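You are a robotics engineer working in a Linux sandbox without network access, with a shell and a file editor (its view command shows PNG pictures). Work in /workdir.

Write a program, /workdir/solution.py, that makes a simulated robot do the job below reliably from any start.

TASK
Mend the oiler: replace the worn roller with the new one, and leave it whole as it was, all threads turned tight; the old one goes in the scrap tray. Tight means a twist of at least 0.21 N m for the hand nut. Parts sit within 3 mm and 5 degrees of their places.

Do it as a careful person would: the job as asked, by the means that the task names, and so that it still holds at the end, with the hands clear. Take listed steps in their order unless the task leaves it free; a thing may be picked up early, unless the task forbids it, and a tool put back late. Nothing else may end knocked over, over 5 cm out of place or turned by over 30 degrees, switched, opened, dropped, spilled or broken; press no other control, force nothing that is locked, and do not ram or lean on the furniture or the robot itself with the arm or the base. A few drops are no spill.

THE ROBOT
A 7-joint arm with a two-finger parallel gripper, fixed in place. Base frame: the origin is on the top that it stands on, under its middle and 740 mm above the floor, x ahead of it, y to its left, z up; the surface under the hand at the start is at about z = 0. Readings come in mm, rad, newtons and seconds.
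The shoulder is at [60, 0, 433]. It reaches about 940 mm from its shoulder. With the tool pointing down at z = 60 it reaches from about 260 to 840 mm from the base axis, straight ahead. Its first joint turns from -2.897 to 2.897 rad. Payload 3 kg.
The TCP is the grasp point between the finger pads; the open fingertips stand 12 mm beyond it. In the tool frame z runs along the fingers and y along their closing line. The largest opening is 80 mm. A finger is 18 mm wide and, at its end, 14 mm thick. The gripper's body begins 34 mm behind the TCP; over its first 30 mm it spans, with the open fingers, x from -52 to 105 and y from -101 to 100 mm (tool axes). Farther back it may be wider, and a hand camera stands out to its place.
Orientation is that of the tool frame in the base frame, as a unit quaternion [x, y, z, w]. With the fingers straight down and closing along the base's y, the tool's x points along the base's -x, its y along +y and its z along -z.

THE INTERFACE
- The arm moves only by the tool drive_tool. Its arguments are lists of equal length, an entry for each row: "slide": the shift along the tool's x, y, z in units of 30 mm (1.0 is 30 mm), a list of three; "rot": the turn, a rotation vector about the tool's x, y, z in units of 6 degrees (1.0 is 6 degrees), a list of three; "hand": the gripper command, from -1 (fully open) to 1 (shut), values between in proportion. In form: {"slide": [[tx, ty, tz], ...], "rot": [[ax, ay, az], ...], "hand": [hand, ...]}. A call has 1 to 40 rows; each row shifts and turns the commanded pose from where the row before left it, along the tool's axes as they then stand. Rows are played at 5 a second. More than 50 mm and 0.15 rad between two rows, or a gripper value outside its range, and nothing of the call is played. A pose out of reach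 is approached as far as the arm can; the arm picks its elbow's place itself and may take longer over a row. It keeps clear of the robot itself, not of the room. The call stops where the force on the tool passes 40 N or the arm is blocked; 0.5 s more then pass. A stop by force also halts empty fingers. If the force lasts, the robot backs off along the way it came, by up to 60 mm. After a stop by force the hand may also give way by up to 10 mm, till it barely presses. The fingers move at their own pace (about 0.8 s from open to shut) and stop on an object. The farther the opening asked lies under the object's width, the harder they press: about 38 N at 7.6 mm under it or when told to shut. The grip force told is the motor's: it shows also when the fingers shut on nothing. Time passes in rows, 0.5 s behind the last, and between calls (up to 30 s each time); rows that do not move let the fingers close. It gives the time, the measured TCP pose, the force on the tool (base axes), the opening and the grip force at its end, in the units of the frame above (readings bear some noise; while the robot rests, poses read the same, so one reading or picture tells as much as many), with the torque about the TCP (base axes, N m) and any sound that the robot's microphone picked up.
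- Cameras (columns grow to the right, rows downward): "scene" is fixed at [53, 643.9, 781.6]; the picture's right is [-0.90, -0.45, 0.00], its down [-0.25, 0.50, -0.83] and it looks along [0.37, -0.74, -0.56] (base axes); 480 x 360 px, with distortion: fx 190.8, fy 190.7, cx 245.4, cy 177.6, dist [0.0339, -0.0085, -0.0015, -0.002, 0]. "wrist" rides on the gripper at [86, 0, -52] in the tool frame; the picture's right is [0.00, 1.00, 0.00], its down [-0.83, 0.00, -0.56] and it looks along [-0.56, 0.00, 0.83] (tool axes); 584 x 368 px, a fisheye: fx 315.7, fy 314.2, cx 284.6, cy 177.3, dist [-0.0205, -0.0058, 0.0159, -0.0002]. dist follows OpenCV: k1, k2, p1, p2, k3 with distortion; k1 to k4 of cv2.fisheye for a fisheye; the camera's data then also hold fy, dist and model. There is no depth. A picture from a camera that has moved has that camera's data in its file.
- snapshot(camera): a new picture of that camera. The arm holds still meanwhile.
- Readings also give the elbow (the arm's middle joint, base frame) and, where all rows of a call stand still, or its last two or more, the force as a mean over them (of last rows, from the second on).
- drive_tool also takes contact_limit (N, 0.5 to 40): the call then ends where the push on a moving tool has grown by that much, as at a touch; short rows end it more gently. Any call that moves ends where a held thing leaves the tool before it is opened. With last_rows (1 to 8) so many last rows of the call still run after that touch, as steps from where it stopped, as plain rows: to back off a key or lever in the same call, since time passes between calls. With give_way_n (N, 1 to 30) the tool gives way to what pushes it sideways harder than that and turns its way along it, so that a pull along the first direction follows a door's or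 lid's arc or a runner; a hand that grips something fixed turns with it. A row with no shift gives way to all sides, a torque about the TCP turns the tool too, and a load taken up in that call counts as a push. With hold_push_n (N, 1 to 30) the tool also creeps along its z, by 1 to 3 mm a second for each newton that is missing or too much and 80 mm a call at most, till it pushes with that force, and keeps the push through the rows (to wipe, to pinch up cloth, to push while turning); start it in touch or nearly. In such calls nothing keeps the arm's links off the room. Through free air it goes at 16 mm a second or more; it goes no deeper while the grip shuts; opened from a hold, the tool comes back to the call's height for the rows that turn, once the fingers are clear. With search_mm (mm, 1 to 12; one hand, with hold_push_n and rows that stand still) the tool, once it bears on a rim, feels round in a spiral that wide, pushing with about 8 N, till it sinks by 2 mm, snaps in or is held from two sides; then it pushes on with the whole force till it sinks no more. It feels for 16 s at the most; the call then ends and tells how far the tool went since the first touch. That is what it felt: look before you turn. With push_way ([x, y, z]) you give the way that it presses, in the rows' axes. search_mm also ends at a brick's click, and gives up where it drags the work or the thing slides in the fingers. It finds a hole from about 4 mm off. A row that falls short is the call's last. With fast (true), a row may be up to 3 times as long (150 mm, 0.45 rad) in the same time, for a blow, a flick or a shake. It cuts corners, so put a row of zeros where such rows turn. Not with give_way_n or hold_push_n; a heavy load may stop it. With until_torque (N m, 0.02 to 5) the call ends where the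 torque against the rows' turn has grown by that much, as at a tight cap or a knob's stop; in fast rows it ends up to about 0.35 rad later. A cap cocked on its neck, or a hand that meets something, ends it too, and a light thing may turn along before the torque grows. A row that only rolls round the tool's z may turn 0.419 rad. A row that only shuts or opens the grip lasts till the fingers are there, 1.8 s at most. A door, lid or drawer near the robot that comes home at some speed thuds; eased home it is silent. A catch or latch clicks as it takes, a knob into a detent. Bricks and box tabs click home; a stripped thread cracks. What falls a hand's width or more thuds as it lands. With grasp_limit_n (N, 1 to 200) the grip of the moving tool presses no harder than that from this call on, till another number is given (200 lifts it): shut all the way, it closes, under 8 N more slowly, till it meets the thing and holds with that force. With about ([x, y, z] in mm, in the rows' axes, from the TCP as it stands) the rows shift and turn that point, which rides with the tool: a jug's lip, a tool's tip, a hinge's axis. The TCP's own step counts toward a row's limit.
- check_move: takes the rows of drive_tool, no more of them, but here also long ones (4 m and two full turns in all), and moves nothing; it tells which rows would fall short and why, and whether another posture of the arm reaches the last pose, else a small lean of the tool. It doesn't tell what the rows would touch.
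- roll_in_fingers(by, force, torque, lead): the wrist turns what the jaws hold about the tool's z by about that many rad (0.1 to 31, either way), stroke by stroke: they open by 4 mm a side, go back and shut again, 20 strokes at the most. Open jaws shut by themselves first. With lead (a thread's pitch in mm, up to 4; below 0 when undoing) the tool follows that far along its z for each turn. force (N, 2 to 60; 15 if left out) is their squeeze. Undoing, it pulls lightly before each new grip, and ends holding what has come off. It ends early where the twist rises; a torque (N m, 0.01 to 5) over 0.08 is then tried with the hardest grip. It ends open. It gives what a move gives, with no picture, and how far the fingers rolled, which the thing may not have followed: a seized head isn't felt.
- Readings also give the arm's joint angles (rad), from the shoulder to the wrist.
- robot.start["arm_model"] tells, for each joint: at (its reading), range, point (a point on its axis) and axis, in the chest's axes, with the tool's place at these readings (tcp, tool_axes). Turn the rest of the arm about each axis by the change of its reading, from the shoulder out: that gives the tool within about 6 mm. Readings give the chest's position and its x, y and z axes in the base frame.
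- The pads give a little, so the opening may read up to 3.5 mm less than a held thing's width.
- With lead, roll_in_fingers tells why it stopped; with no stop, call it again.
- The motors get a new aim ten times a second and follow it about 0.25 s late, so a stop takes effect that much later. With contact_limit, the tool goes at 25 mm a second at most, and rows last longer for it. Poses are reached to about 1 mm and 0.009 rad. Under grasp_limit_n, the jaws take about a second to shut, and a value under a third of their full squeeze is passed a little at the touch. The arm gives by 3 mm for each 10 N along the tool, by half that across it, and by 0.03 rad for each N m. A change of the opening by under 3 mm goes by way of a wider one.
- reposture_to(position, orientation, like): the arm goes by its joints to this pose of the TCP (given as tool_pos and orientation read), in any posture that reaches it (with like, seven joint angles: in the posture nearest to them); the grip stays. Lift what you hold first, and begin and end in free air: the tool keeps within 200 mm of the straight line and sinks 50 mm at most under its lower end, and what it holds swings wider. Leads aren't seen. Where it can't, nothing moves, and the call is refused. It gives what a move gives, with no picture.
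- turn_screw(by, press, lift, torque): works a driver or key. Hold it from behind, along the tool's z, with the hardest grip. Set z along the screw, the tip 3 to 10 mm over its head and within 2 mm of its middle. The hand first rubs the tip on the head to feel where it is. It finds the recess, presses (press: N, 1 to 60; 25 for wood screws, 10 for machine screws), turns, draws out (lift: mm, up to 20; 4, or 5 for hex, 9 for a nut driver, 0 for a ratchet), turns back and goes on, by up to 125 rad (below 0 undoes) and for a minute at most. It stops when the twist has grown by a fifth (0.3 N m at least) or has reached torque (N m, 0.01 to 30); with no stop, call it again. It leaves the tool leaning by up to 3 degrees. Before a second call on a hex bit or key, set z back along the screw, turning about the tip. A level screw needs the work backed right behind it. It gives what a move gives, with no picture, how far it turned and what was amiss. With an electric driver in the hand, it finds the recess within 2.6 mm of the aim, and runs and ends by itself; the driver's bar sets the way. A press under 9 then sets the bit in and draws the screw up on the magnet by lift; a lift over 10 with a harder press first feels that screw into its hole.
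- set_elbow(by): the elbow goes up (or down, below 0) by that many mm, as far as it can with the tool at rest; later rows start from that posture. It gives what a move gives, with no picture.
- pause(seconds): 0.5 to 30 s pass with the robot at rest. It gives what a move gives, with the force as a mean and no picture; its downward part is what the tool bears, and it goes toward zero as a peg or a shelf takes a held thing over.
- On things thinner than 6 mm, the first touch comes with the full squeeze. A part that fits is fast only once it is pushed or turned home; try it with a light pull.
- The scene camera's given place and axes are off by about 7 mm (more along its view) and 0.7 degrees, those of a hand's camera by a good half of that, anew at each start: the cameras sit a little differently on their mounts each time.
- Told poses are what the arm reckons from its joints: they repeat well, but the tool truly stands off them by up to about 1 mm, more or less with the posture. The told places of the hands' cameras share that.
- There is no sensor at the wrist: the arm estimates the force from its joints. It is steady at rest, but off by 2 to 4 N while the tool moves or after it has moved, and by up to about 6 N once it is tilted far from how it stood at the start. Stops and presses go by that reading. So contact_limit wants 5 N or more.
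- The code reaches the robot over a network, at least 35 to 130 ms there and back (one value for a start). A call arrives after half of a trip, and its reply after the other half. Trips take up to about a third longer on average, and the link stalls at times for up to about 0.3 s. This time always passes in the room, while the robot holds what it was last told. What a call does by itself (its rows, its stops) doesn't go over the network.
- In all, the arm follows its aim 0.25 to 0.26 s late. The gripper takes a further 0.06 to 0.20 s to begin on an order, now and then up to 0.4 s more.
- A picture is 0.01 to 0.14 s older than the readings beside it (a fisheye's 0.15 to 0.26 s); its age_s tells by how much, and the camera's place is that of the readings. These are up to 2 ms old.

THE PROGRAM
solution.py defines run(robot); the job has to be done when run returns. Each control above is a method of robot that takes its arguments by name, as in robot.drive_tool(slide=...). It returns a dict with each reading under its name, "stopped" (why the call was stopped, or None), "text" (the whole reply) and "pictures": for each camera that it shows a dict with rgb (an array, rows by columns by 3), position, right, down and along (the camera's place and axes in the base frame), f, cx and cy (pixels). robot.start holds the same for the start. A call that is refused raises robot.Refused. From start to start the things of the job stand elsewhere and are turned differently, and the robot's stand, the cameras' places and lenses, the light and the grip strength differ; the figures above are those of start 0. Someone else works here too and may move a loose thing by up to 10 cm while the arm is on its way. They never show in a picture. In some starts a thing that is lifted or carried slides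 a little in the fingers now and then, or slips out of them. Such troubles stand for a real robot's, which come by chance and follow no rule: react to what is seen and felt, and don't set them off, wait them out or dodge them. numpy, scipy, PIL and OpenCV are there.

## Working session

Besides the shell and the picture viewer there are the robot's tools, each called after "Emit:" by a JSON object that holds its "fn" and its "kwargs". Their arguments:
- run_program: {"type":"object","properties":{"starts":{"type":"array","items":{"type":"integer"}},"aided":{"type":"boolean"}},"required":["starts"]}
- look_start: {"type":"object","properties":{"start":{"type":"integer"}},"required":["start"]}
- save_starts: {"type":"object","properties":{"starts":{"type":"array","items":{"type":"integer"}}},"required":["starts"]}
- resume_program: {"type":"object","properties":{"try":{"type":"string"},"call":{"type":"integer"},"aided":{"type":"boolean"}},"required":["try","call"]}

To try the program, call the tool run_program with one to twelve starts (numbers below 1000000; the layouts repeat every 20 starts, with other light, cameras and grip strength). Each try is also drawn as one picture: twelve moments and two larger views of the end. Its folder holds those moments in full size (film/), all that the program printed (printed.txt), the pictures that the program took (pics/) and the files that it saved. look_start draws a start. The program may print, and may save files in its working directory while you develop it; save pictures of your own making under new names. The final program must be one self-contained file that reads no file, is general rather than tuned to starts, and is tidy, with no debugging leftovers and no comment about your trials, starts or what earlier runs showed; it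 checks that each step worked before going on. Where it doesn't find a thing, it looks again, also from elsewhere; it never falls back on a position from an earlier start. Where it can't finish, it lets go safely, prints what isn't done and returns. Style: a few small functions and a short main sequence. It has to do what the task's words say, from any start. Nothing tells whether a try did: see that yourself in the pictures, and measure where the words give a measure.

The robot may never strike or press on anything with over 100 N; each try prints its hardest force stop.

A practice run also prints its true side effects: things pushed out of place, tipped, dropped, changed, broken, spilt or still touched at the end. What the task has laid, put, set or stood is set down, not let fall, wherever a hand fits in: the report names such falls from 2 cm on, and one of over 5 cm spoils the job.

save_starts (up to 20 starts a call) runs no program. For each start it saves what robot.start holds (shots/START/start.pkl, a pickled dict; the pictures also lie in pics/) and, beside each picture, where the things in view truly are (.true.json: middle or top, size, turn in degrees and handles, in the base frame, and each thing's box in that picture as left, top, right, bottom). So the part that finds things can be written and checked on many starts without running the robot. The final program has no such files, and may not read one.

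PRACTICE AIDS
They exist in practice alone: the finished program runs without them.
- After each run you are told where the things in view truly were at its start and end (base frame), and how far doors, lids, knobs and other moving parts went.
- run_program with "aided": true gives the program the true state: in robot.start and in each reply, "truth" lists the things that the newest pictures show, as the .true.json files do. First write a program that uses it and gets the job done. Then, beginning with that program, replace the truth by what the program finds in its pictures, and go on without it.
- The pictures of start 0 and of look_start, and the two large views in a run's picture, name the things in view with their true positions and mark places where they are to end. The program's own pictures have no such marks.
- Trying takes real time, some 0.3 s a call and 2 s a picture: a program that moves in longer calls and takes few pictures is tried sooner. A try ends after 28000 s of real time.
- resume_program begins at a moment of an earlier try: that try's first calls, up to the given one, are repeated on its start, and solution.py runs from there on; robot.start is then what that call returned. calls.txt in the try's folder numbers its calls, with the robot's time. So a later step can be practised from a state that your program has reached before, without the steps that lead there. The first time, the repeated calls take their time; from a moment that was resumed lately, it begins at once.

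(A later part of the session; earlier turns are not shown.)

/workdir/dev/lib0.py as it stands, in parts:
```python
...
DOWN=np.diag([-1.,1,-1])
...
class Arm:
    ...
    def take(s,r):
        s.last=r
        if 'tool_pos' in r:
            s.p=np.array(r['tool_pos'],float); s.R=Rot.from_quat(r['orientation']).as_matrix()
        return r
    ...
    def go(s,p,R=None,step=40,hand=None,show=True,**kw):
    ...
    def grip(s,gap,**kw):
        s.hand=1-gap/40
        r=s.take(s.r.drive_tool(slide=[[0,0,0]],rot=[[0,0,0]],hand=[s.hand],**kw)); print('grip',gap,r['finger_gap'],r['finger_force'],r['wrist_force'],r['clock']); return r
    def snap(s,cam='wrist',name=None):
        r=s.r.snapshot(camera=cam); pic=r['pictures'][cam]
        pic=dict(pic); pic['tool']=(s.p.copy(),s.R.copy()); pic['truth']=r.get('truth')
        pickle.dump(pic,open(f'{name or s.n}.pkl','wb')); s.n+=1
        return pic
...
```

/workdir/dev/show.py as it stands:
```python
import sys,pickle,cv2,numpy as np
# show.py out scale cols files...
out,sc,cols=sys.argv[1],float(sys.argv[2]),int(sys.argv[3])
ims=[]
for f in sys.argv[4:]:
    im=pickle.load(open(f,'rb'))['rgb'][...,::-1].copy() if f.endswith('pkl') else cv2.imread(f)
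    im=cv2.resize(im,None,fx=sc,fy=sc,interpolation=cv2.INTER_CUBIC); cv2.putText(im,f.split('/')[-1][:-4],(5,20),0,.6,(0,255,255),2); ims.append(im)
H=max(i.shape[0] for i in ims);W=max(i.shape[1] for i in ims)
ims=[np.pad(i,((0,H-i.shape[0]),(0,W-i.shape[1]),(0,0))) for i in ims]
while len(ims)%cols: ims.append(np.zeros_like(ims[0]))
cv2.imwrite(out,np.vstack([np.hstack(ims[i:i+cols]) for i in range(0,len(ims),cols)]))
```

View /workdir/pics/a.png

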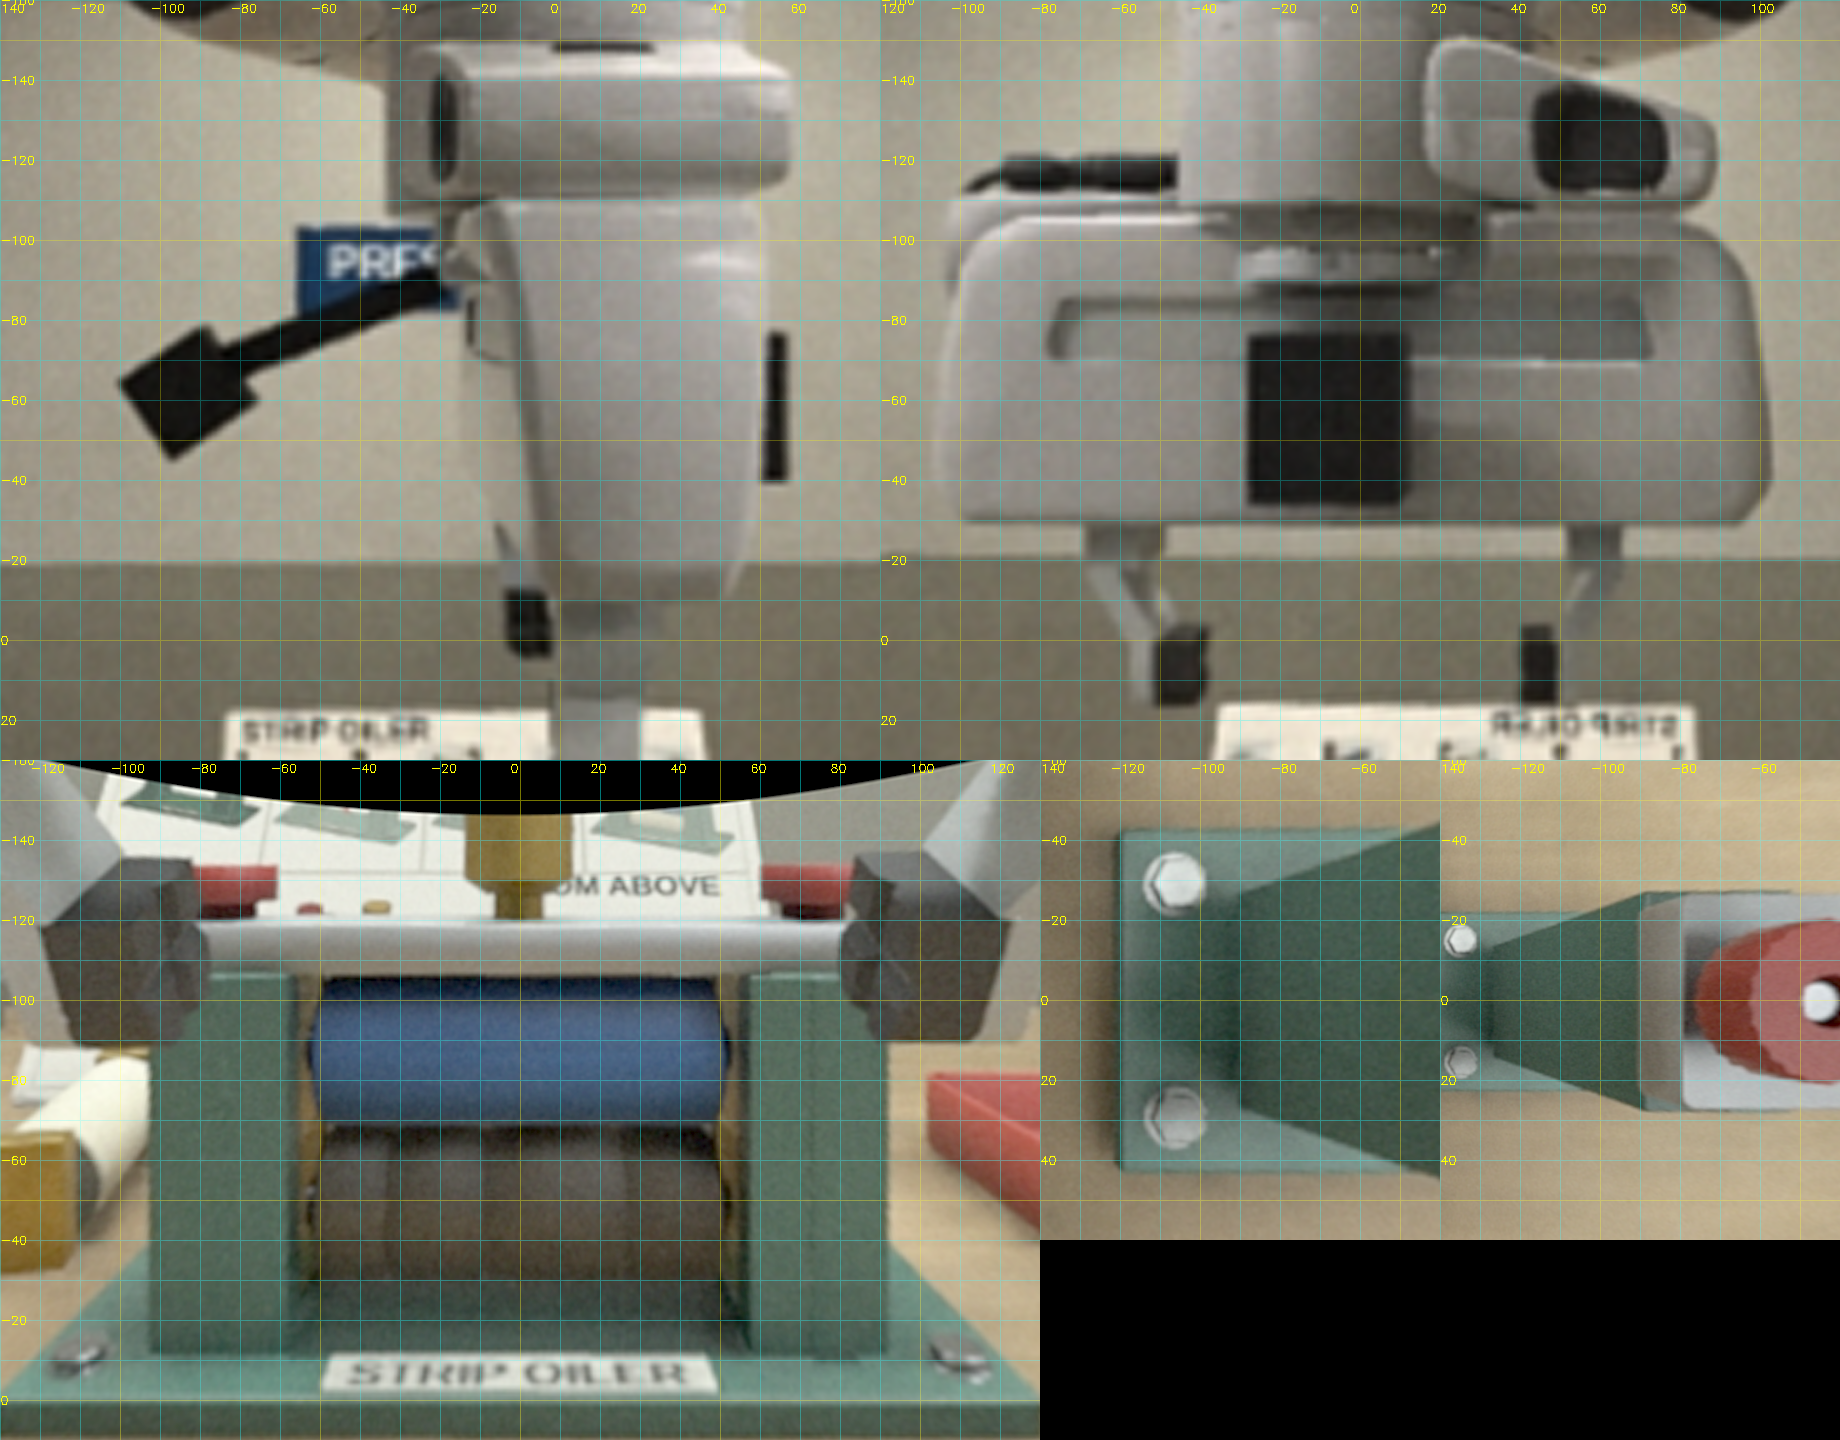

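```bash
cd /workdir; cat > dev/e2.py <<'E'
def run(robot):
    a=Arm(robot)
    c=np.array([550,145,0.])
    for i,u in enumerate((-80,80)):
        n=c+[u,0,0]
        a.go(n+[0,0,190],DOWN)
        a.go(n+[0,0,190],DOWN,hand=-0.2); a.snap('wrist',f'n{i}a')
        a.go(n+[0,0,140],DOWN); a.go(n+[0,0,128],DOWN); a.snap('wrist',f'n{i}b')
        for k in range(5):
            r=a.take(robot.roll_in_fingers(by=-31 if i else -6.28,force=25,lead=-1)); print(r['text']); print([k for k in r])
            a.snap('wrist',f'n{i}c{k}')
            if r['finger_force']>3: break
        a.hand=1
        a.go(a.p+[0,0,30],contact_limit=10); a.snap('wrist',f'n{i}d')
        q=c+[u*.5,-120,0]
        a.go(q+[0,0,170],DOWN); a.go(q+[0,0,30],DOWN); a.snap('wrist',f'n{i}e')
        r=a.go(q+[0,0,8],DOWN,contact_limit=6); print(r['text'])
        a.grip(50); a.snap('wrist',f'n{i}f')
        a.go(q+[0,0,190],DOWN)
E
cat dev/lib0.py dev/e2.py > solution.py
```

```text
(no output)
```

Emit:
{"fn": "run_program", "kwargs": {"starts": [7], "aided": true}}

```text
start 7: the program ran to its end; ended at 361 s after 46 calls; force stops 2, the hardest at 41 N; side effects: none; picture: runs/004_start7/film.png
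truly, at the start (base frame, mm): new roller middle [378.0, 247.0, 21.0], turned 102.0 degrees; pressure roller middle [550.0, 145.0, 79.0], turned 0.0 degrees; oil bar middle [550.0, 145.0, 126.0], turned 0.0 degrees; hand nut middle [470.0, 145.0, 122.0], turned 0.0 degrees; hand nut middle [630.0, 145.0, 122.0], turned 0.0 degrees; worn roller middle [550.0, 145.0, 37.0], turned 0.0 degrees; scrap tray top [825.0, 235.0, 4.0], turned -3.0 degrees; leaflet middle [489.0, 454.0, 133.0], turned 0.0 degrees
truly, at the end (base frame, mm): new roller middle [378.0, 247.0, 21.0], turned 102.0 degrees; pressure roller middle [550.0, 145.0, 79.0], turned 0.0 degrees; oil bar middle [550.0, 145.0, 126.0], turned 0.0 degrees; hand nut middle [470.0, 145.0, 128.0], turned -53.0 degrees; hand nut middle [624.0, 20.0, 8.0], turned -72.0 degrees; worn roller middle [550.0, 145.0, 37.0], turned 0.0 degrees; scrap tray top [825.0, 235.0, 4.0], turned -3.0 degrees; scrap tray middle [825.0, 235.0, 18.0], turned -3.0 degrees; pawl middle [569.0, -130.0, 14.0], turned 1.0 degrees; leaflet middle [489.0, 454.0, 133.0], turned 0.0 degrees

stops so far: 2, the hardest at 41 N
fingers rolled: -15.708
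strokes: 6
['stopped', 'text', 'clock', 'tool_pos', 'orientation', 'wrist_force', 'mean force', 'torque', 'finger_gap', 'finger_force', 'joint angles', 'elbow', 'chest position', 'chest axes', 'stops so far', 'fingers rolled', 'strokes', 'truth', 'pictures']
clock: 353.4
tool_pos: [629.3, 144.3, 141.5]
orientation: [0.862, 0.507, 0.001, 0.002]
wrist_force: [1.1, 0.2, 0.0]
torque: [0.14, 0.14, -0.11]
finger_gap: 27.3
finger_force: 22.1
joint angles: [-0.515, 0.81, 0.757, 1.995, -0.887, 0.702, -3.391]
elbow: [323.0, -84.0, 608.0]
chest position: [-0.0, 0.2, 432.9]
chest axes: [[1.0, 0.0, 0.0], [0.0, 1.0, 0.0], [0.0, 0.0, 1.0]]
stops so far: 2, the hardest at 41 N
fingers rolled: -6.283
strokes: 3
stopped: it has come off its thread and is still held
['stopped', 'text', 'clock', 'tool_pos', 'orientation', 'wrist_force', 'torque', 'finger_gap', 'finger_force', 'joint angles', 'elbow', 'chest position', 'chest axes', 'stops so far', 'fingers rolled', 'strokes', 'truth', 'pictures']
go [629.3 144.3 171.5] err [ 0.1  0.5 -0.6] [0. 0. 0.] F [0.8, 1.1, 0.4] gap 27.1 None t 355.2 [] [-0.553, 0.754, 0.812, 2.016, -0.836, 0.738, -3.419]
go [590.  25. 170.] err [31.8 94.9  1.4] [ -0.    -0.26 -94.94] F [-0.5, 1.0, -0.2] gap 27.1 None t 356.8 [] [-0.979, 1.337, 1.332, 2.011, -1.457, 1.258, -3.639]
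go [590.  25.  30.] err [ 31.   95.  140.4] [  0.13  -0.26 -94.46] F [0.2, 1.0, 1.6] gap 27.1 None t 357.6 [] [-1.012, 1.497, 1.414, 2.011, -1.574, 1.398, -3.641]
go [590.  25.   8.] err [ 31.   95.1 162.3] [  0.13  -0.26 -94.46] F [0.0, 0.8, 1.1] gap 27.1 None t 358.4 [] [-1.012, 1.497, 1.414, 2.011, -1.574, 1.398, -3.643]
clock: 358.4
tool_pos: [621.0, 120.1, 170.3]
orientation: [0.734, 0.679, 0.001, 0.002]
wrist_force: [0.0, 0.8, 1.1]
torque: [0.02, 0.03, 0.02]
finger_gap: 27.1
finger_force: 38.7
joint angles: [-1.012, 1.497, 1.414, 2.011, -1.574, 1.398, -3.643]
elbow: [296.9, -225.0, 442.9]
out of reach, approached as far as the arm can: row 1 (row 1: joint 7 at its end (1 is at the shoulder); short by 15.0 mm and 0.122 rad)
joints allow a turn about the tool's z of: [5.585, 0.0]
chest position: [-0.0, 0.2, 432.9]
chest axes: [[1.0, 0.0, 0.0], [0.0, 1.0, 0.0], [0.0, 0.0, 1.0]]
stops so far: 2, the hardest at 41 N
grip 50 50.2 0.2 [0.0, 0.7, 0.8] 359.6
go [590.  25. 190.] err [ 31.   95.1 -19.7] [  0.13  -0.26 -94.46] F [0.0, 0.5, 0.7] gap 50.2 None t 360.5 [] [-1.012, 1.497, 1.414, 2.011, -1.574, 1.398, -3.643]
```

```bash
cd /workdir; D=$(ls -d runs/*|tail -1); cat $D/printed.txt | grep -v -e chest -e elbow; python3 dev/show.py pics/a.png 0.85 4 $D/n*.pkl
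```

```text
go [470. 145. 190.] err [ 0.1  0.3 -0.2] [ 0.    0.11 -0.11] F [-1.2, -1.5, 0.0] gap 80.0 None t 1.4 [] [0.288, 0.18, 0.047, 2.611, -0.023, 0.353, 0.356]
go [470. 145. 190.] err [ 0.   0.3 -0.2] [0. 0. 0.] F [-1.7, -1.3, -0.1] gap 48.1 None t 2.7 [] [0.288, 0.18, 0.047, 2.611, -0.024, 0.351, 0.358]
go [470. 145. 140.] err [ 0.4 -0.8  0.6] [ 0.    0.11 -0.11] F [0.2, 0.8, -0.3] gap 48.1 None t 3.7 [] [0.297, 0.337, 0.031, 2.583, -0.045, 0.223, 0.372]
go [470. 145. 128.] err [-0.7  0.2 -0.2] [ 0.    0.11 -0.11] F [-0.7, -0.2, -0.3] gap 48.1 None t 4.5 [] [0.304, 0.377, 0.026, 2.574, -0.049, 0.19, 0.379]
clock: 29.7
tool_pos: [470.4, 144.8, 128.8]
orientation: [1.0, 0.002, 0.001, -0.001]
wrist_force: [0.0, 0.9, -0.2]
mean force: [-0.32, 0.91, -0.17]
torque: [0.03, -0.04, -0.01]
finger_gap: 42.4
finger_force: 0.0
joint angles: [-0.398, 0.483, 0.578, 2.508, -0.878, 0.335, -2.169]
fingers rolled: -6.283
strokes: 3
clock: 63.4
tool_pos: [469.6, 144.9, 129.9]
orientation: [1.0, 0.002, -0.002, -0.001]
wrist_force: [0.5, 0.1, -0.2]
mean force: [0.54, 0.05, -0.39]
torque: [-0.02, 0.08, -0.11]
finger_gap: 42.4
finger_force: 0.0
joint angles: [-0.41, 0.483, 0.592, 2.51, -0.869, 0.342, -2.176]
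fingers rolled: -6.283
strokes: 3
clock: 97.0
tool_pos: [470.3, 144.9, 130.8]
orientation: [1.0, 0.001, -0.001, 0.002]
wrist_force: [-0.1, 0.9, -0.1]
mean force: [-0.17, 0.65, -0.13]
torque: [0.16, -0.2, -0.3]
finger_gap: 42.4
finger_force: 0.1
joint angles: [-0.408, 0.48, 0.593, 2.508, -0.873, 0.349, -2.171]
fingers rolled: -6.283
strokes: 3
clock: 130.6
tool_pos: [470.0, 144.9, 132.5]
orientation: [1.0, -0.002, -0.001, 0.005]
wrist_force: [-0.4, 0.4, -1.1]
mean force: [-0.55, 0.24, -1.22]
torque: [0.08, -0.12, -0.06]
finger_gap: 42.4
finger_force: 0.0
joint angles: [-0.401, 0.471, 0.592, 2.51, -0.862, 0.353, -2.168]
fingers rolled: -6.283
strokes: 3
clock: 164.3
tool_pos: [469.3, 145.0, 133.3]
orientation: [1.0, -0.003, -0.002, 0.006]
wrist_force: [-1.1, 0.3, 1.6]
mean force: [-1.01, 0.25, 1.59]
torque: [0.0, -0.26, -0.18]
finger_gap: 42.4
finger_force: 0.0
joint angles: [-0.401, 0.466, 0.593, 2.513, -0.859, 0.356, -2.166]
fingers rolled: -6.283
strokes: 3
go [469.3 145.  163.3] err [  0.2   0.  -25.3] [-0.   -0.11  0.  ] F [-1.6, 1.1, 0.8] gap 27.1 stopped in row 1: the force on the tool changed by as much as was asked; the commanded pose now lies on the row's line, as far along as the tool got t 165.6 [] [-0.417, 0.454, 0.613, 2.519, -0.84, 0.361, -2.182]
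go [510.  25. 170.] err [-38.4 119.3 -32.1] [  0.48  -0.16 157.74] F [1.3, 0.0, -0.5] gap 26.5 stopped in row 5: the force on the tool passed its limit at 41 N (the readings are from after the stop); the commanded pose is now the measured one t 167.3 [] [-0.358, 0.436, 0.555, 2.525, -0.756, 0.328, -1.869]
go [510.  25.  30.] err [-36.7 117.  105.1] [  0.45  -1.05 142.18] F [-0.2, 1.4, 1.2] gap 26.5 stopped in row 4: the force on the tool passed its limit at 40 N (the readings are from after the stop); the commanded pose is now the measured one t 168.6 [] [-0.311, 0.433, 0.503, 2.529, -0.703, 0.293, -1.648]
go [510.  25.   8.] err [-36.7 117.  127.1] [  0.45  -1.05 141.82] F [0.3, 1.5, -0.7] gap 26.5 stopped in row 1: the force on the tool changed by as much as was asked; the commanded pose now lies on the row's line, as far along as the tool got t 169.6 [] [-0.309, 0.433, 0.501, 2.531, -0.705, 0.291, -1.641]
clock: 169.6
tool_pos: [473.3, 142.0, 135.1]
orientation: [0.945, -0.327, -0.003, -0.007]
wrist_force: [0.3, 1.5, -0.7]
torque: [0.01, 0.03, -0.08]
finger_gap: 26.5
finger_force: 38.9
joint angles: [-0.309, 0.433, 0.501, 2.531, -0.705, 0.291, -1.641]
joints allow a turn about the tool's z of: [5.061, -2.269]
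stops so far: 2, the hardest at 41 N
stopped in row 1: the force on the tool changed by as much as was asked; the commanded pose now lies on the row's line, as far along as the tool got
grip 50 50.4 0.0 [-0.7, 1.6, -0.8] 170.8
go [510.  25. 190.] err [-0.3  0.5  0.2] [ 0.34  0.11 -0.46] F [-1.5, 2.1, -0.1] gap 50.4 None t 175.5 [] [-0.113, 0.211, 0.155, 2.56, -0.073, 0.375, 0.113]
go [630. 145. 190.] err [-0.8  0.3 -0.4] [-0.11  0.11  0.23] F [-0.1, 2.1, 1.5] gap 50.4 None t 177.2 [] [0.087, 0.496, 0.161, 2.073, -0.141, 0.585, 0.342]
go [630. 145. 190.] err [ 0.4 -0.2 -0.6] [-0.11  0.11  0.23] F [0.5, 2.0, 1.1] gap 48.3 None t 178.5 [] [0.086, 0.497, 0.161, 2.07, -0.14, 0.585, 0.34]
go [630. 145. 140.] err [0.  0.3 0.6] [-0.23 -0.46 -0.34] F [-0.5, -1.7, 0.8] gap 48.3 None t 179.6 [] [0.112, 0.604, 0.129, 2.053, -0.168, 0.487, 0.372]
go [630. 145. 128.] err [-0.1  0.  -0.1] [0.34 0.11 0.23] F [-0.3, 1.1, 0.1] gap 48.3 None t 180.3 [] [0.103, 0.635, 0.136, 2.04, -0.164, 0.476, 0.354]
clock: 247.5
tool_pos: [629.6, 144.7, 130.9]
orientation: [0.864, 0.503, -0.002, 0.003]
wrist_force: [-0.4, 1.3, -0.3]
mean force: [-0.32, 1.11, -0.13]
torque: [0.01, -0.04, -0.01]
finger_gap: 42.4
finger_force: 0.1
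joint angles: [-0.515, 0.845, 0.759, 1.977, -0.925, 0.712, -3.362]
stops so far: 2, the hardest at 41 N
fingers rolled: -16.755
strokes: 6
clock: 321.9
tool_pos: [630.2, 145.2, 134.8]
orientation: [0.862, 0.506, 0.001, 0.004]
wrist_force: [0.2, 0.6, 0.1]
mean force: [0.34, 0.52, 0.34]
torque: [0.23, -0.12, -0.02]
finger_gap: 42.4
finger_force: 0.2
joint angles: [-0.504, 0.824, 0.747, 1.986, -0.901, 0.696, -3.379]
stops so far: 2, the hardest at 41 N
fingers rolled: -15.708
strokes: 6
clock: 353.4
tool_pos: [629.3, 144.3, 141.5]
orientation: [0.862, 0.507, 0.001, 0.002]
wrist_force: [1.1, 0.2, 0.0]
torque: [0.14, 0.14, -0.11]
finger_gap: 27.3
finger_force: 22.1
joint angles: [-0.515, 0.81, 0.757, 1.995, -0.887, 0.702, -3.391]
stops so far: 2, the hardest at 41 N
fingers rolled: -6.283
strokes: 3
stopped: it has come off its thread and is still held
go [629.3 144.3 171.5] err [ 0.1  0.5 -0.6] [0. 0. 0.] F [0.8, 1.1, 0.4] gap 27.1 None t 355.2 [] [-0.553, 0.754, 0.812, 2.016, -0.836, 0.738, -3.419]
go [590.  25. 170.] err [31.8 94.9  1.4] [ -0.    -0.26 -94.94] F [-0.5, 1.0, -0.2] gap 27.1 None t 356.8 [] [-0.979, 1.337, 1.332, 2.011, -1.457, 1.258, -3.639]
go [590.  25.  30.] err [ 31.   95.  140.4] [  0.13  -0.26 -94.46] F [0.2, 1.0, 1.6] gap 27.1 None t 357.6 [] [-1.012, 1.497, 1.414, 2.011, -1.574, 1.398, -3.641]
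go [590.  25.   8.] err [ 31.   95.1 162.3] [  0.13  -0.26 -94.46] F [0.0, 0.8, 1.1] gap 27.1 None t 358.4 [] [-1.012, 1.497, 1.414, 2.011, -1.574, 1.398, -3.643]
clock: 358.4
tool_pos: [621.0, 120.1, 170.3]
orientation: [0.734, 0.679, 0.001, 0.002]
wrist_force: [0.0, 0.8, 1.1]
torque: [0.02, 0.03, 0.02]
finger_gap: 27.1
finger_force: 38.7
joint angles: [-1.012, 1.497, 1.414, 2.011, -1.574, 1.398, -3.643]
out of reach, approached as far as the arm can: row 1 (row 1: joint 7 at its end (1 is at the shoulder); short by 15.0 mm and 0.122 rad)
joints allow a turn about the tool's z of: [5.585, 0.0]
stops so far: 2, the hardest at 41 N
grip 50 50.2 0.2 [0.0, 0.7, 0.8] 359.6
go [590.  25. 190.] err [ 31.   95.1 -19.7] [  0.13  -0.26 -94.46] F [0.0, 0.5, 0.7] gap 50.2 None t 360.5 [] [-1.012, 1.497, 1.414, 2.011, -1.574, 1.398, -3.643]
```

View /workdir/pics/a.png

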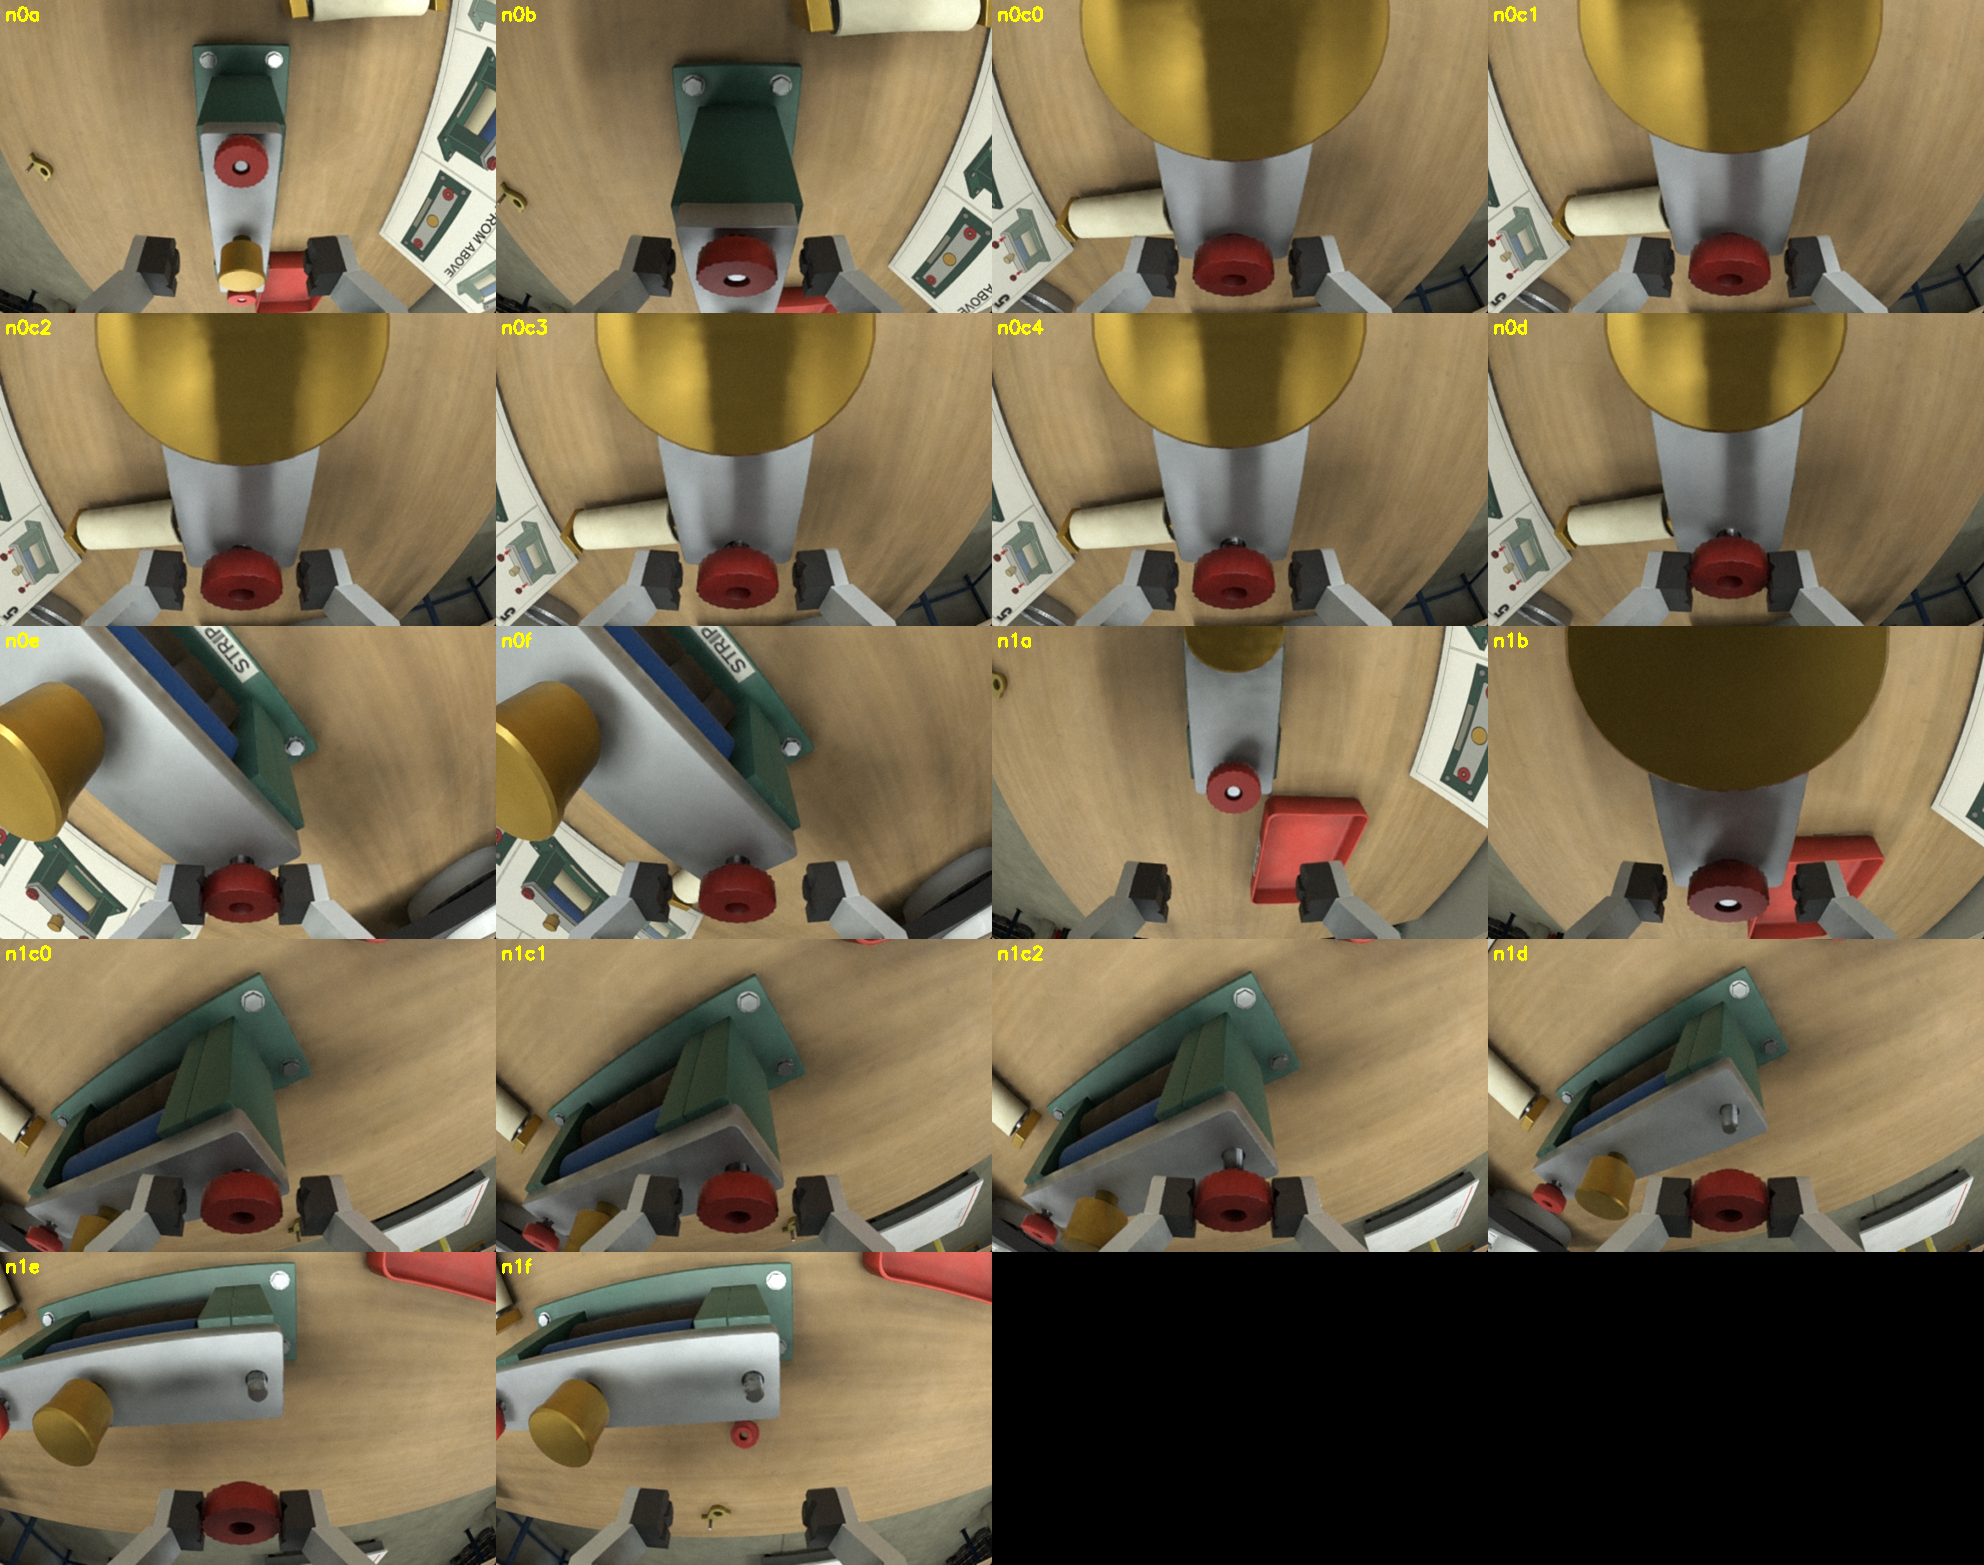

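```bash
cd /workdir; cat > dev/lib1.py <<'E'
import numpy as np, cv2, pickle
from scipy.spatial.transform import Rotation as Rot
np.set_printoptions(suppress=True,precision=2,linewidth=200)
def pose(xyz=(0,0,0),yaw=0,pitch=0,roll=0):
    T=np.eye(4); T[:3,:3]=Rot.from_euler('ZYX',[yaw,pitch,roll],degrees=True).as_matrix(); T[:3,3]=xyz; return T
DOWN=pose(pitch=180)
def up(T,h): return pose((0,0,h))@T
def rv(R): return Rot.from_matrix(R[:3,:3]).as_rotvec()
class Arm:
    def __init__(s,robot):
        s.r=robot; s.hand=-1; s.take(robot.start); s.aim=s.T.copy(); s.m=robot.start.get('arm_model'); s.n=0
    def take(s,r):
        s.last=r
        s.T=np.eye(4); s.T[:3,3]=r['tool_pos']; s.T[:3,:3]=Rot.from_quat(r['orientation']).as_matrix()
        return r
    def log(s,tag,T=None):
        r=s.last; T=s.aim if T is None else T
        print(f"{r['clock']:6.1f} {tag:8s}",s.T[:3,3],'err',s.T[:3,3]-T[:3,3],np.degrees(rv(s.T@np.linalg.inv(T))),'F',r['wrist_force'],'M',r['torque'],'gap',r['finger_gap'],r['finger_force'],'q',np.round(r['joint angles'],2),(r['stopped'] or '')[:60],r.get('sound',''))
    def fk(s,q):
        m=s.m; R=np.eye(3); t=np.array([0,0,433.]); ax=[];pt=[]
        for a,p,d in zip(np.array(m['axis']),np.array(m['point']),q-np.array(m['at'])):
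            ax.append(R@a); pt.append(R@p+t); E=Rot.from_rotvec(a*d).as_matrix(); t=t+R@(p-E@p); R=R@E
        T=np.eye(4); T[:3,:3]=R@np.array(m['tool_axes']).T; T[:3,3]=R@m['tcp']+t
        return T,np.vstack([np.cross(ax,T[:3,3]-np.array(pt)).T/300,np.array(ax).T])
    def ik(s,T):
        az=np.arctan2(T[1,3],T[0,3]-60); y=T[:3,1]; q7=(az-np.arctan2(-y[0],y[1])+.785+np.pi)%(2*np.pi)-np.pi-.785
        q0=np.array([az,.3,0,2.2,0,.6,q7]); q=q0.copy(); W=np.diag([1,1,.1,1,.3,1,1])
        for i in range(60):
            F,J=s.fk(q); e=np.r_[(T[:3,3]-F[:3,3])/300,rv(T@np.linalg.inv(F))]
            q=q+np.clip(W@J.T@np.linalg.solve(J@W@J.T+1e-4*np.eye(6),e),-.3,.3)
        return q,np.linalg.norm(e)
    def travel(s,T):
        q,e=s.ik(T)
        s.take(s.r.reposture_to(position=T[:3,3].tolist(),orientation=Rot.from_matrix(T[:3,:3]).as_quat().tolist(),like=q.tolist())); s.aim=T.copy(); s.log('travel'); print('       like',q,e)
    def go(s,T,step=40,gap=None,tag='go',still=0,**kw):
        if gap is not None: s.hand=1-gap/40
        D=np.linalg.inv(s.aim)@T; w=rv(D); d=D[:3,3]
        n=int(max(1,np.ceil(np.linalg.norm(d)/step),np.ceil(np.linalg.norm(w)/.13)))
        sl=[(Rot.from_rotvec(-w*i/n).apply(d)/n/30).tolist() for i in range(n)]+[[0,0,0]]*still; ro=[(w/n/np.radians(6)).tolist()]*n+[[0,0,0]]*still
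        r=s.take(s.r.drive_tool(slide=sl,rot=ro,hand=[s.hand]*len(sl),**kw))
        s.aim=s.T.copy() if r['stopped'] or 'out of reach' in r['text'] or 'hold_push_n' in kw or 'give_way_n' in kw else T.copy()
        s.log(tag,T); return r
    def grip(s,gap,**kw):
        s.hand=1-gap/40
        r=s.take(s.r.drive_tool(slide=[[0,0,0]],rot=[[0,0,0]],hand=[s.hand],**kw)); s.log('grip'); return r
    def roll(s,ang,**kw):
        n=int(np.ceil(abs(ang)/.41))
        r=s.take(s.r.drive_tool(slide=[[0,0,0]]*n,rot=[[0,0,ang/n/np.radians(6)]]*n,hand=[s.hand]*n,**kw))
        s.aim=s.T.copy() if r['stopped'] else s.aim@pose(yaw=np.degrees(ang)); s.log('roll'); return r
    def snap(s,name=None,cam='wrist'):
        r=s.r.snapshot(camera=cam); pic=dict(r['pictures'][cam]); pic['T']=s.T.copy(); pic['truth']=r.get('truth'); pic['gap']=s.last['finger_gap']
        pickle.dump(pic,open(f'{s.n:02d}{name or ""}.pkl','wb')); s.n+=1
        return pic
def thing(r,name):
    return [t for t in r['truth'] if t['name']==name]
E
cat > dev/e3.py <<'E'
def run(robot):
    a=Arm(robot)
    O=pose((550,145,0))
    for y,u,v in((0,-60,0),(90,0,-60),(180,60,0),(-90,0,60)):
        a.travel(O@pose((0,0,300),yaw=y)@pose((80,0,0))@pose(pitch=25)@DOWN); a.snap('cal')
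    for i,u in enumerate((-80,80)):
        N=O@pose((u,0,128),yaw=-60)@DOWN
        a.travel(up(N,60)); a.grip(44); a.go(up(N,10)); a.go(N); a.snap('nut')
        a.roll(1.5-a.last['joint angles'][6])
        for k in range(6):
            a.grip(0 if k==0 else 22)
            a.roll(-4.6); a.grip(38)
            if k in(0,5): a.snap('nut')
            a.go(up(a.aim,.92)); a.roll(4.6)
        for k in range(3):
            r=a.take(robot.roll_in_fingers(by=-12,force=25,lead=-1.25)); a.aim=a.T.copy(); a.log('rif'); print(r['fingers rolled'],r['stopped'])
            if r['finger_force']>3: break
        else: return
        a.hand=1; a.snap('off')
        a.go(up(a.aim,30)); a.snap('held')
        Q=O@pose((u*.5,-200,14))@DOWN
        a.travel(up(N,60)); a.snap('held'); a.travel(up(Q,170)); a.go(up(Q,10))
        r=a.go(up(Q,-5),contact_limit=6,step=3)
        a.grip(50); a.snap('laid')
        a.go(up(Q,60)); a.snap('laid'); a.go(up(Q,180))
    a.grip(60)
    B=O@pose((0,0,139))@DOWN
    a.travel(up(B,60)); a.snap('bar'); a.go(B); a.snap('bar'); a.grip(0); a.snap('bar'); a.go(up(B,40),contact_limit=15); a.snap('bar')
    Q=O@pose((0,-140,139-102))@DOWN
    a.go(up(Q,150)); a.snap('bar'); a.go(up(Q,10)); a.go(up(Q,-5),contact_limit=6,step=3); a.grip(70); a.go(up(Q,160)); a.snap('bar')
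    a.grip(80)
    for y in (0,90):
        a.travel(O@pose((0,0,200),yaw=y)@pose((80,0,0))@pose(pitch=25)@DOWN); a.snap('open')
    a.travel(O@pose((10,0,150))@pose(pitch=25)@DOWN); a.snap('open')
    B=O@pose((0,0,83))@DOWN
    a.travel(up(B,90)); a.snap('pr'); a.go(up(B,20)); a.go(B,contact_limit=8); a.grip(0); a.snap('pr'); a.go(up(B,70),contact_limit=15); a.snap('pr')
    Q=O@pose((0,150,83-58))@DOWN
    a.go(up(Q,140)); a.snap('pr'); a.go(up(Q,10)); a.go(up(Q,-5),contact_limit=6,step=3); a.grip(70); a.go(up(Q,80)); a.snap('pr'); a.go(up(Q,160)); a.snap('pr')
    a.grip(80)
    a.travel(O@pose((10,0,150))@pose(pitch=25)@DOWN); a.snap('open2')
    a.travel(O@pose((0,0,200),yaw=0)@pose((80,0,0))@pose(pitch=25)@DOWN); a.snap('open2')
    a.travel(O@pose((0,0,200),yaw=90)@pose((80,0,0))@pose(pitch=25)@DOWN); a.snap('open2')
    a.travel(O@pose((80,0,150),yaw=90)@pose((-20,0,0))@DOWN); a.snap('open2')
E
cat dev/lib1.py dev/e3.py > solution.py; python3 - <<'E'
import pickle,sys
sys.path.insert(0,'/workdir'); 
from solution import *
class R: start=pickle.load(open('/workdir/shots/7/start.pkl','rb'))
a=Arm(R)
O=pose((550,145,0))
for y in (0,90,180,-90):
    T=O@pose((0,0,300),yaw=y)@pose((80,0,0))@pose(pitch=25)@DOWN
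    print(T[:3,3],T[:3,2],(T@[86,0,-52,1])[:3],T[:3,:3]@[-.563,0,.826],a.ik(T))
print(a.ik(a.T),R.start['joint angles'])
E
```

```text
[630. 145. 300.] [-0.42  0.   -0.91] [574.03 145.   383.47] [ 0.16  0.   -0.99] (array([0.2 , 0.52, 0.02, 1.64, 0.09, 1.41, 0.19]), np.float64(6.94050666069079e-16))
[550. 225. 300.] [-0.   -0.42 -0.91] [550.   169.03 383.47] [ 0.    0.16 -0.99] (array([ 0.65,  0.27, -0.12,  2.06, -0.39,  1.08, -0.81]), np.float64(9.992718854041147e-16))
[470. 145. 300.] [ 0.42 -0.   -0.91] [525.97 145.   383.47] [-0.16  0.   -0.99] (array([ 0.23, -0.18,  0.02,  2.8 , -0.79,  0.14, -2.13]), np.float64(9.900770711182192e-16))
[550.  65. 300.] [-0.    0.42 -0.91] [550.   120.97 383.47] [ 0.   -0.16 -0.99] (array([-0.1 ,  0.06,  0.13,  2.39,  0.62,  0.79,  1.13]), np.float64(3.4856839742693487e-16))
(array([ 0.38, -0.12,  0.  ,  2.47,  0.  ,  0.79,  0.38]), np.float64(5.331762626004215e-16)) [0.312, -0.117, 0.065, 2.471, 0.01, 0.787, 0.37]
```

```bash
cd /workdir; sed -i 's/Q=O@pose((0,150,83-58))@DOWN/Q=O@pose((200,-110,83-58))@DOWN/' dev/e3.py; cat dev/lib1.py dev/e3.py > solution.py
```

```text
(no output)
```

Emit:
{"fn": "run_program", "kwargs": {"starts": [7], "aided": true}}

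```text
start 7: the program crashed; ended at 237 s after 107 calls; force stops 3, the hardest at 58 N; side effects: oil bar is still touched; oil nut1 is still touched; picture: runs/005_start7/film.png
truly, at the start (base frame, mm): new roller middle [378.0, 247.0, 21.0], turned 102.0 degrees; pressure roller middle [550.0, 145.0, 79.0], turned 0.0 degrees; oil bar middle [550.0, 145.0, 126.0], turned 0.0 degrees; hand nut middle [470.0, 145.0, 122.0], turned 0.0 degrees; hand nut middle [630.0, 145.0, 122.0], turned 0.0 degrees; worn roller middle [550.0, 145.0, 37.0], turned 0.0 degrees; scrap tray top [825.0, 235.0, 4.0], turned -3.0 degrees; leaflet middle [489.0, 454.0, 133.0], turned 0.0 degrees
truly, at the end (base frame, mm): new roller middle [378.0, 247.0, 21.0], turned 102.0 degrees; pressure roller middle [550.0, 145.0, 79.0], turned 0.0 degrees; oil bar middle [549.0, 145.0, 126.0], turned 0.0 degrees; hand nut middle [510.0, -55.0, 8.0], turned -150.0 degrees; hand nut middle [609.0, 165.0, 122.0], turned -71.0 degrees; worn roller middle [550.0, 145.0, 37.0], turned 0.0 degrees; scrap tray top [825.0, 235.0, 4.0], turned -3.0 degrees; scrap tray middle [825.0, 235.0, 18.0], turned -3.0 degrees; leaflet middle [489.0, 454.0, 133.0], turned 0.0 degrees
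 [-0.53  0.85  0.78  1.98 -0.93  0.71 -2.5 ]  
 188.5 go       [630.1 144.8 133.8] err [ 0.1  -0.2   0.28] [ 0.25 -0.21  0.06] F [-0.4, 1.0, 0.4] M [-0.03, 0.03, -0.14] gap 37.8 0.0 q [-0.53  0.85  0.78  1.98 -0.93  0.71 -2.5 ]  
 191.5 roll     [630.6 144.3 133.6] err [ 0.6  -0.7   0.08] [ 0.14  0.18 -0.58] F [0.0, 1.3, -0.1] M [-0.08, -0.02, -0.04] gap 37.8 0.0 q [ 0.26  0.62 -0.01  2.04  0.02  0.48  1.51]  
 229.1 rif      [629.8 145.5 140.2] err [0. 0. 0.] [ 0. -0. -0.] F [0.1, 0.1, -0.3] M [0.08, 0.04, -0.13] gap 27.3 23.3 q [-0.56  0.85  0.81  1.98 -0.94  0.74 -3.3 ] it has come off its thread and is still held 
-11.694 it has come off its thread and is still held
 229.9 go       [629.3 144.5 170.6] err [-0.5 -1.   0.4] [-0.05 -0.16  0.  ] F [0.6, 0.3, 0.0] M [-0.08, -0.07, -0.04] gap 27.1 38.7 q [-0.6   0.79  0.86  2.01 -0.89  0.77 -3.33]  
 234.4 travel   [606.6 164.9 137.1] err [-23.4  19.9 -50.9] [  0.23  -1.64 133.16] F [-0.4, 1.6, 1.0] M [0.1, -0.28, -0.15] gap 27.1 38.2 q [-0.11  0.62  0.36  2.11 -0.42  0.48 -0.7 ] the force on the tool passed its limit at 58 N (the readings 
       like [0.25 0.49 0.   2.07 0.   0.57 1.3 ] 9.175154049312877e-16
 235.5 travel   [607.  165.4 136.8] err [ 17.  220.4 -47.2] [ 1.59 -1.47 71.76] F [0.5, 2.5, -0.1] M [0.19, 0.04, 0.19] gap 27.1 37.8 q [-0.12  0.62  0.37  2.11 -0.41  0.47 -0.7 ] the force on the tool passed its limit at 40 N (the readings 
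       like [-0.1   0.39  0.    2.28  0.    0.48 -0.1 ] 9.933979453471886e-16
 236.5 go       [608.4 165.2 126.2] err [ 18.4 220.2 102.2] [ 1.1  -1.47 72.18] F [-0.3, 2.3, 1.4] M [-0.21, -0.15, -0.08] gap 26.9 37.9 q [-0.1   0.65  0.35  2.09 -0.43  0.45 -0.69] stopped in row 2: the force on the tool passed its limit at  
Traceback (most recent call last):
  File "solution.py", line 78, in run
    r=a.go(up(Q,-5),contact_limit=6,step=3)
  File "solution.py", line 40, in go
    r=s.take(s.r.drive_tool(slide=sl,rot=ro,hand=[s.hand]*len(sl),**kw))
             ~~~~~~~~~~~~~~^^^^^^^^^^^^^^^^^^^^^^^^^^^^^^^^^^^^^^^^^^^^
Refused: slide must be a list of 1 to 40 entries
```

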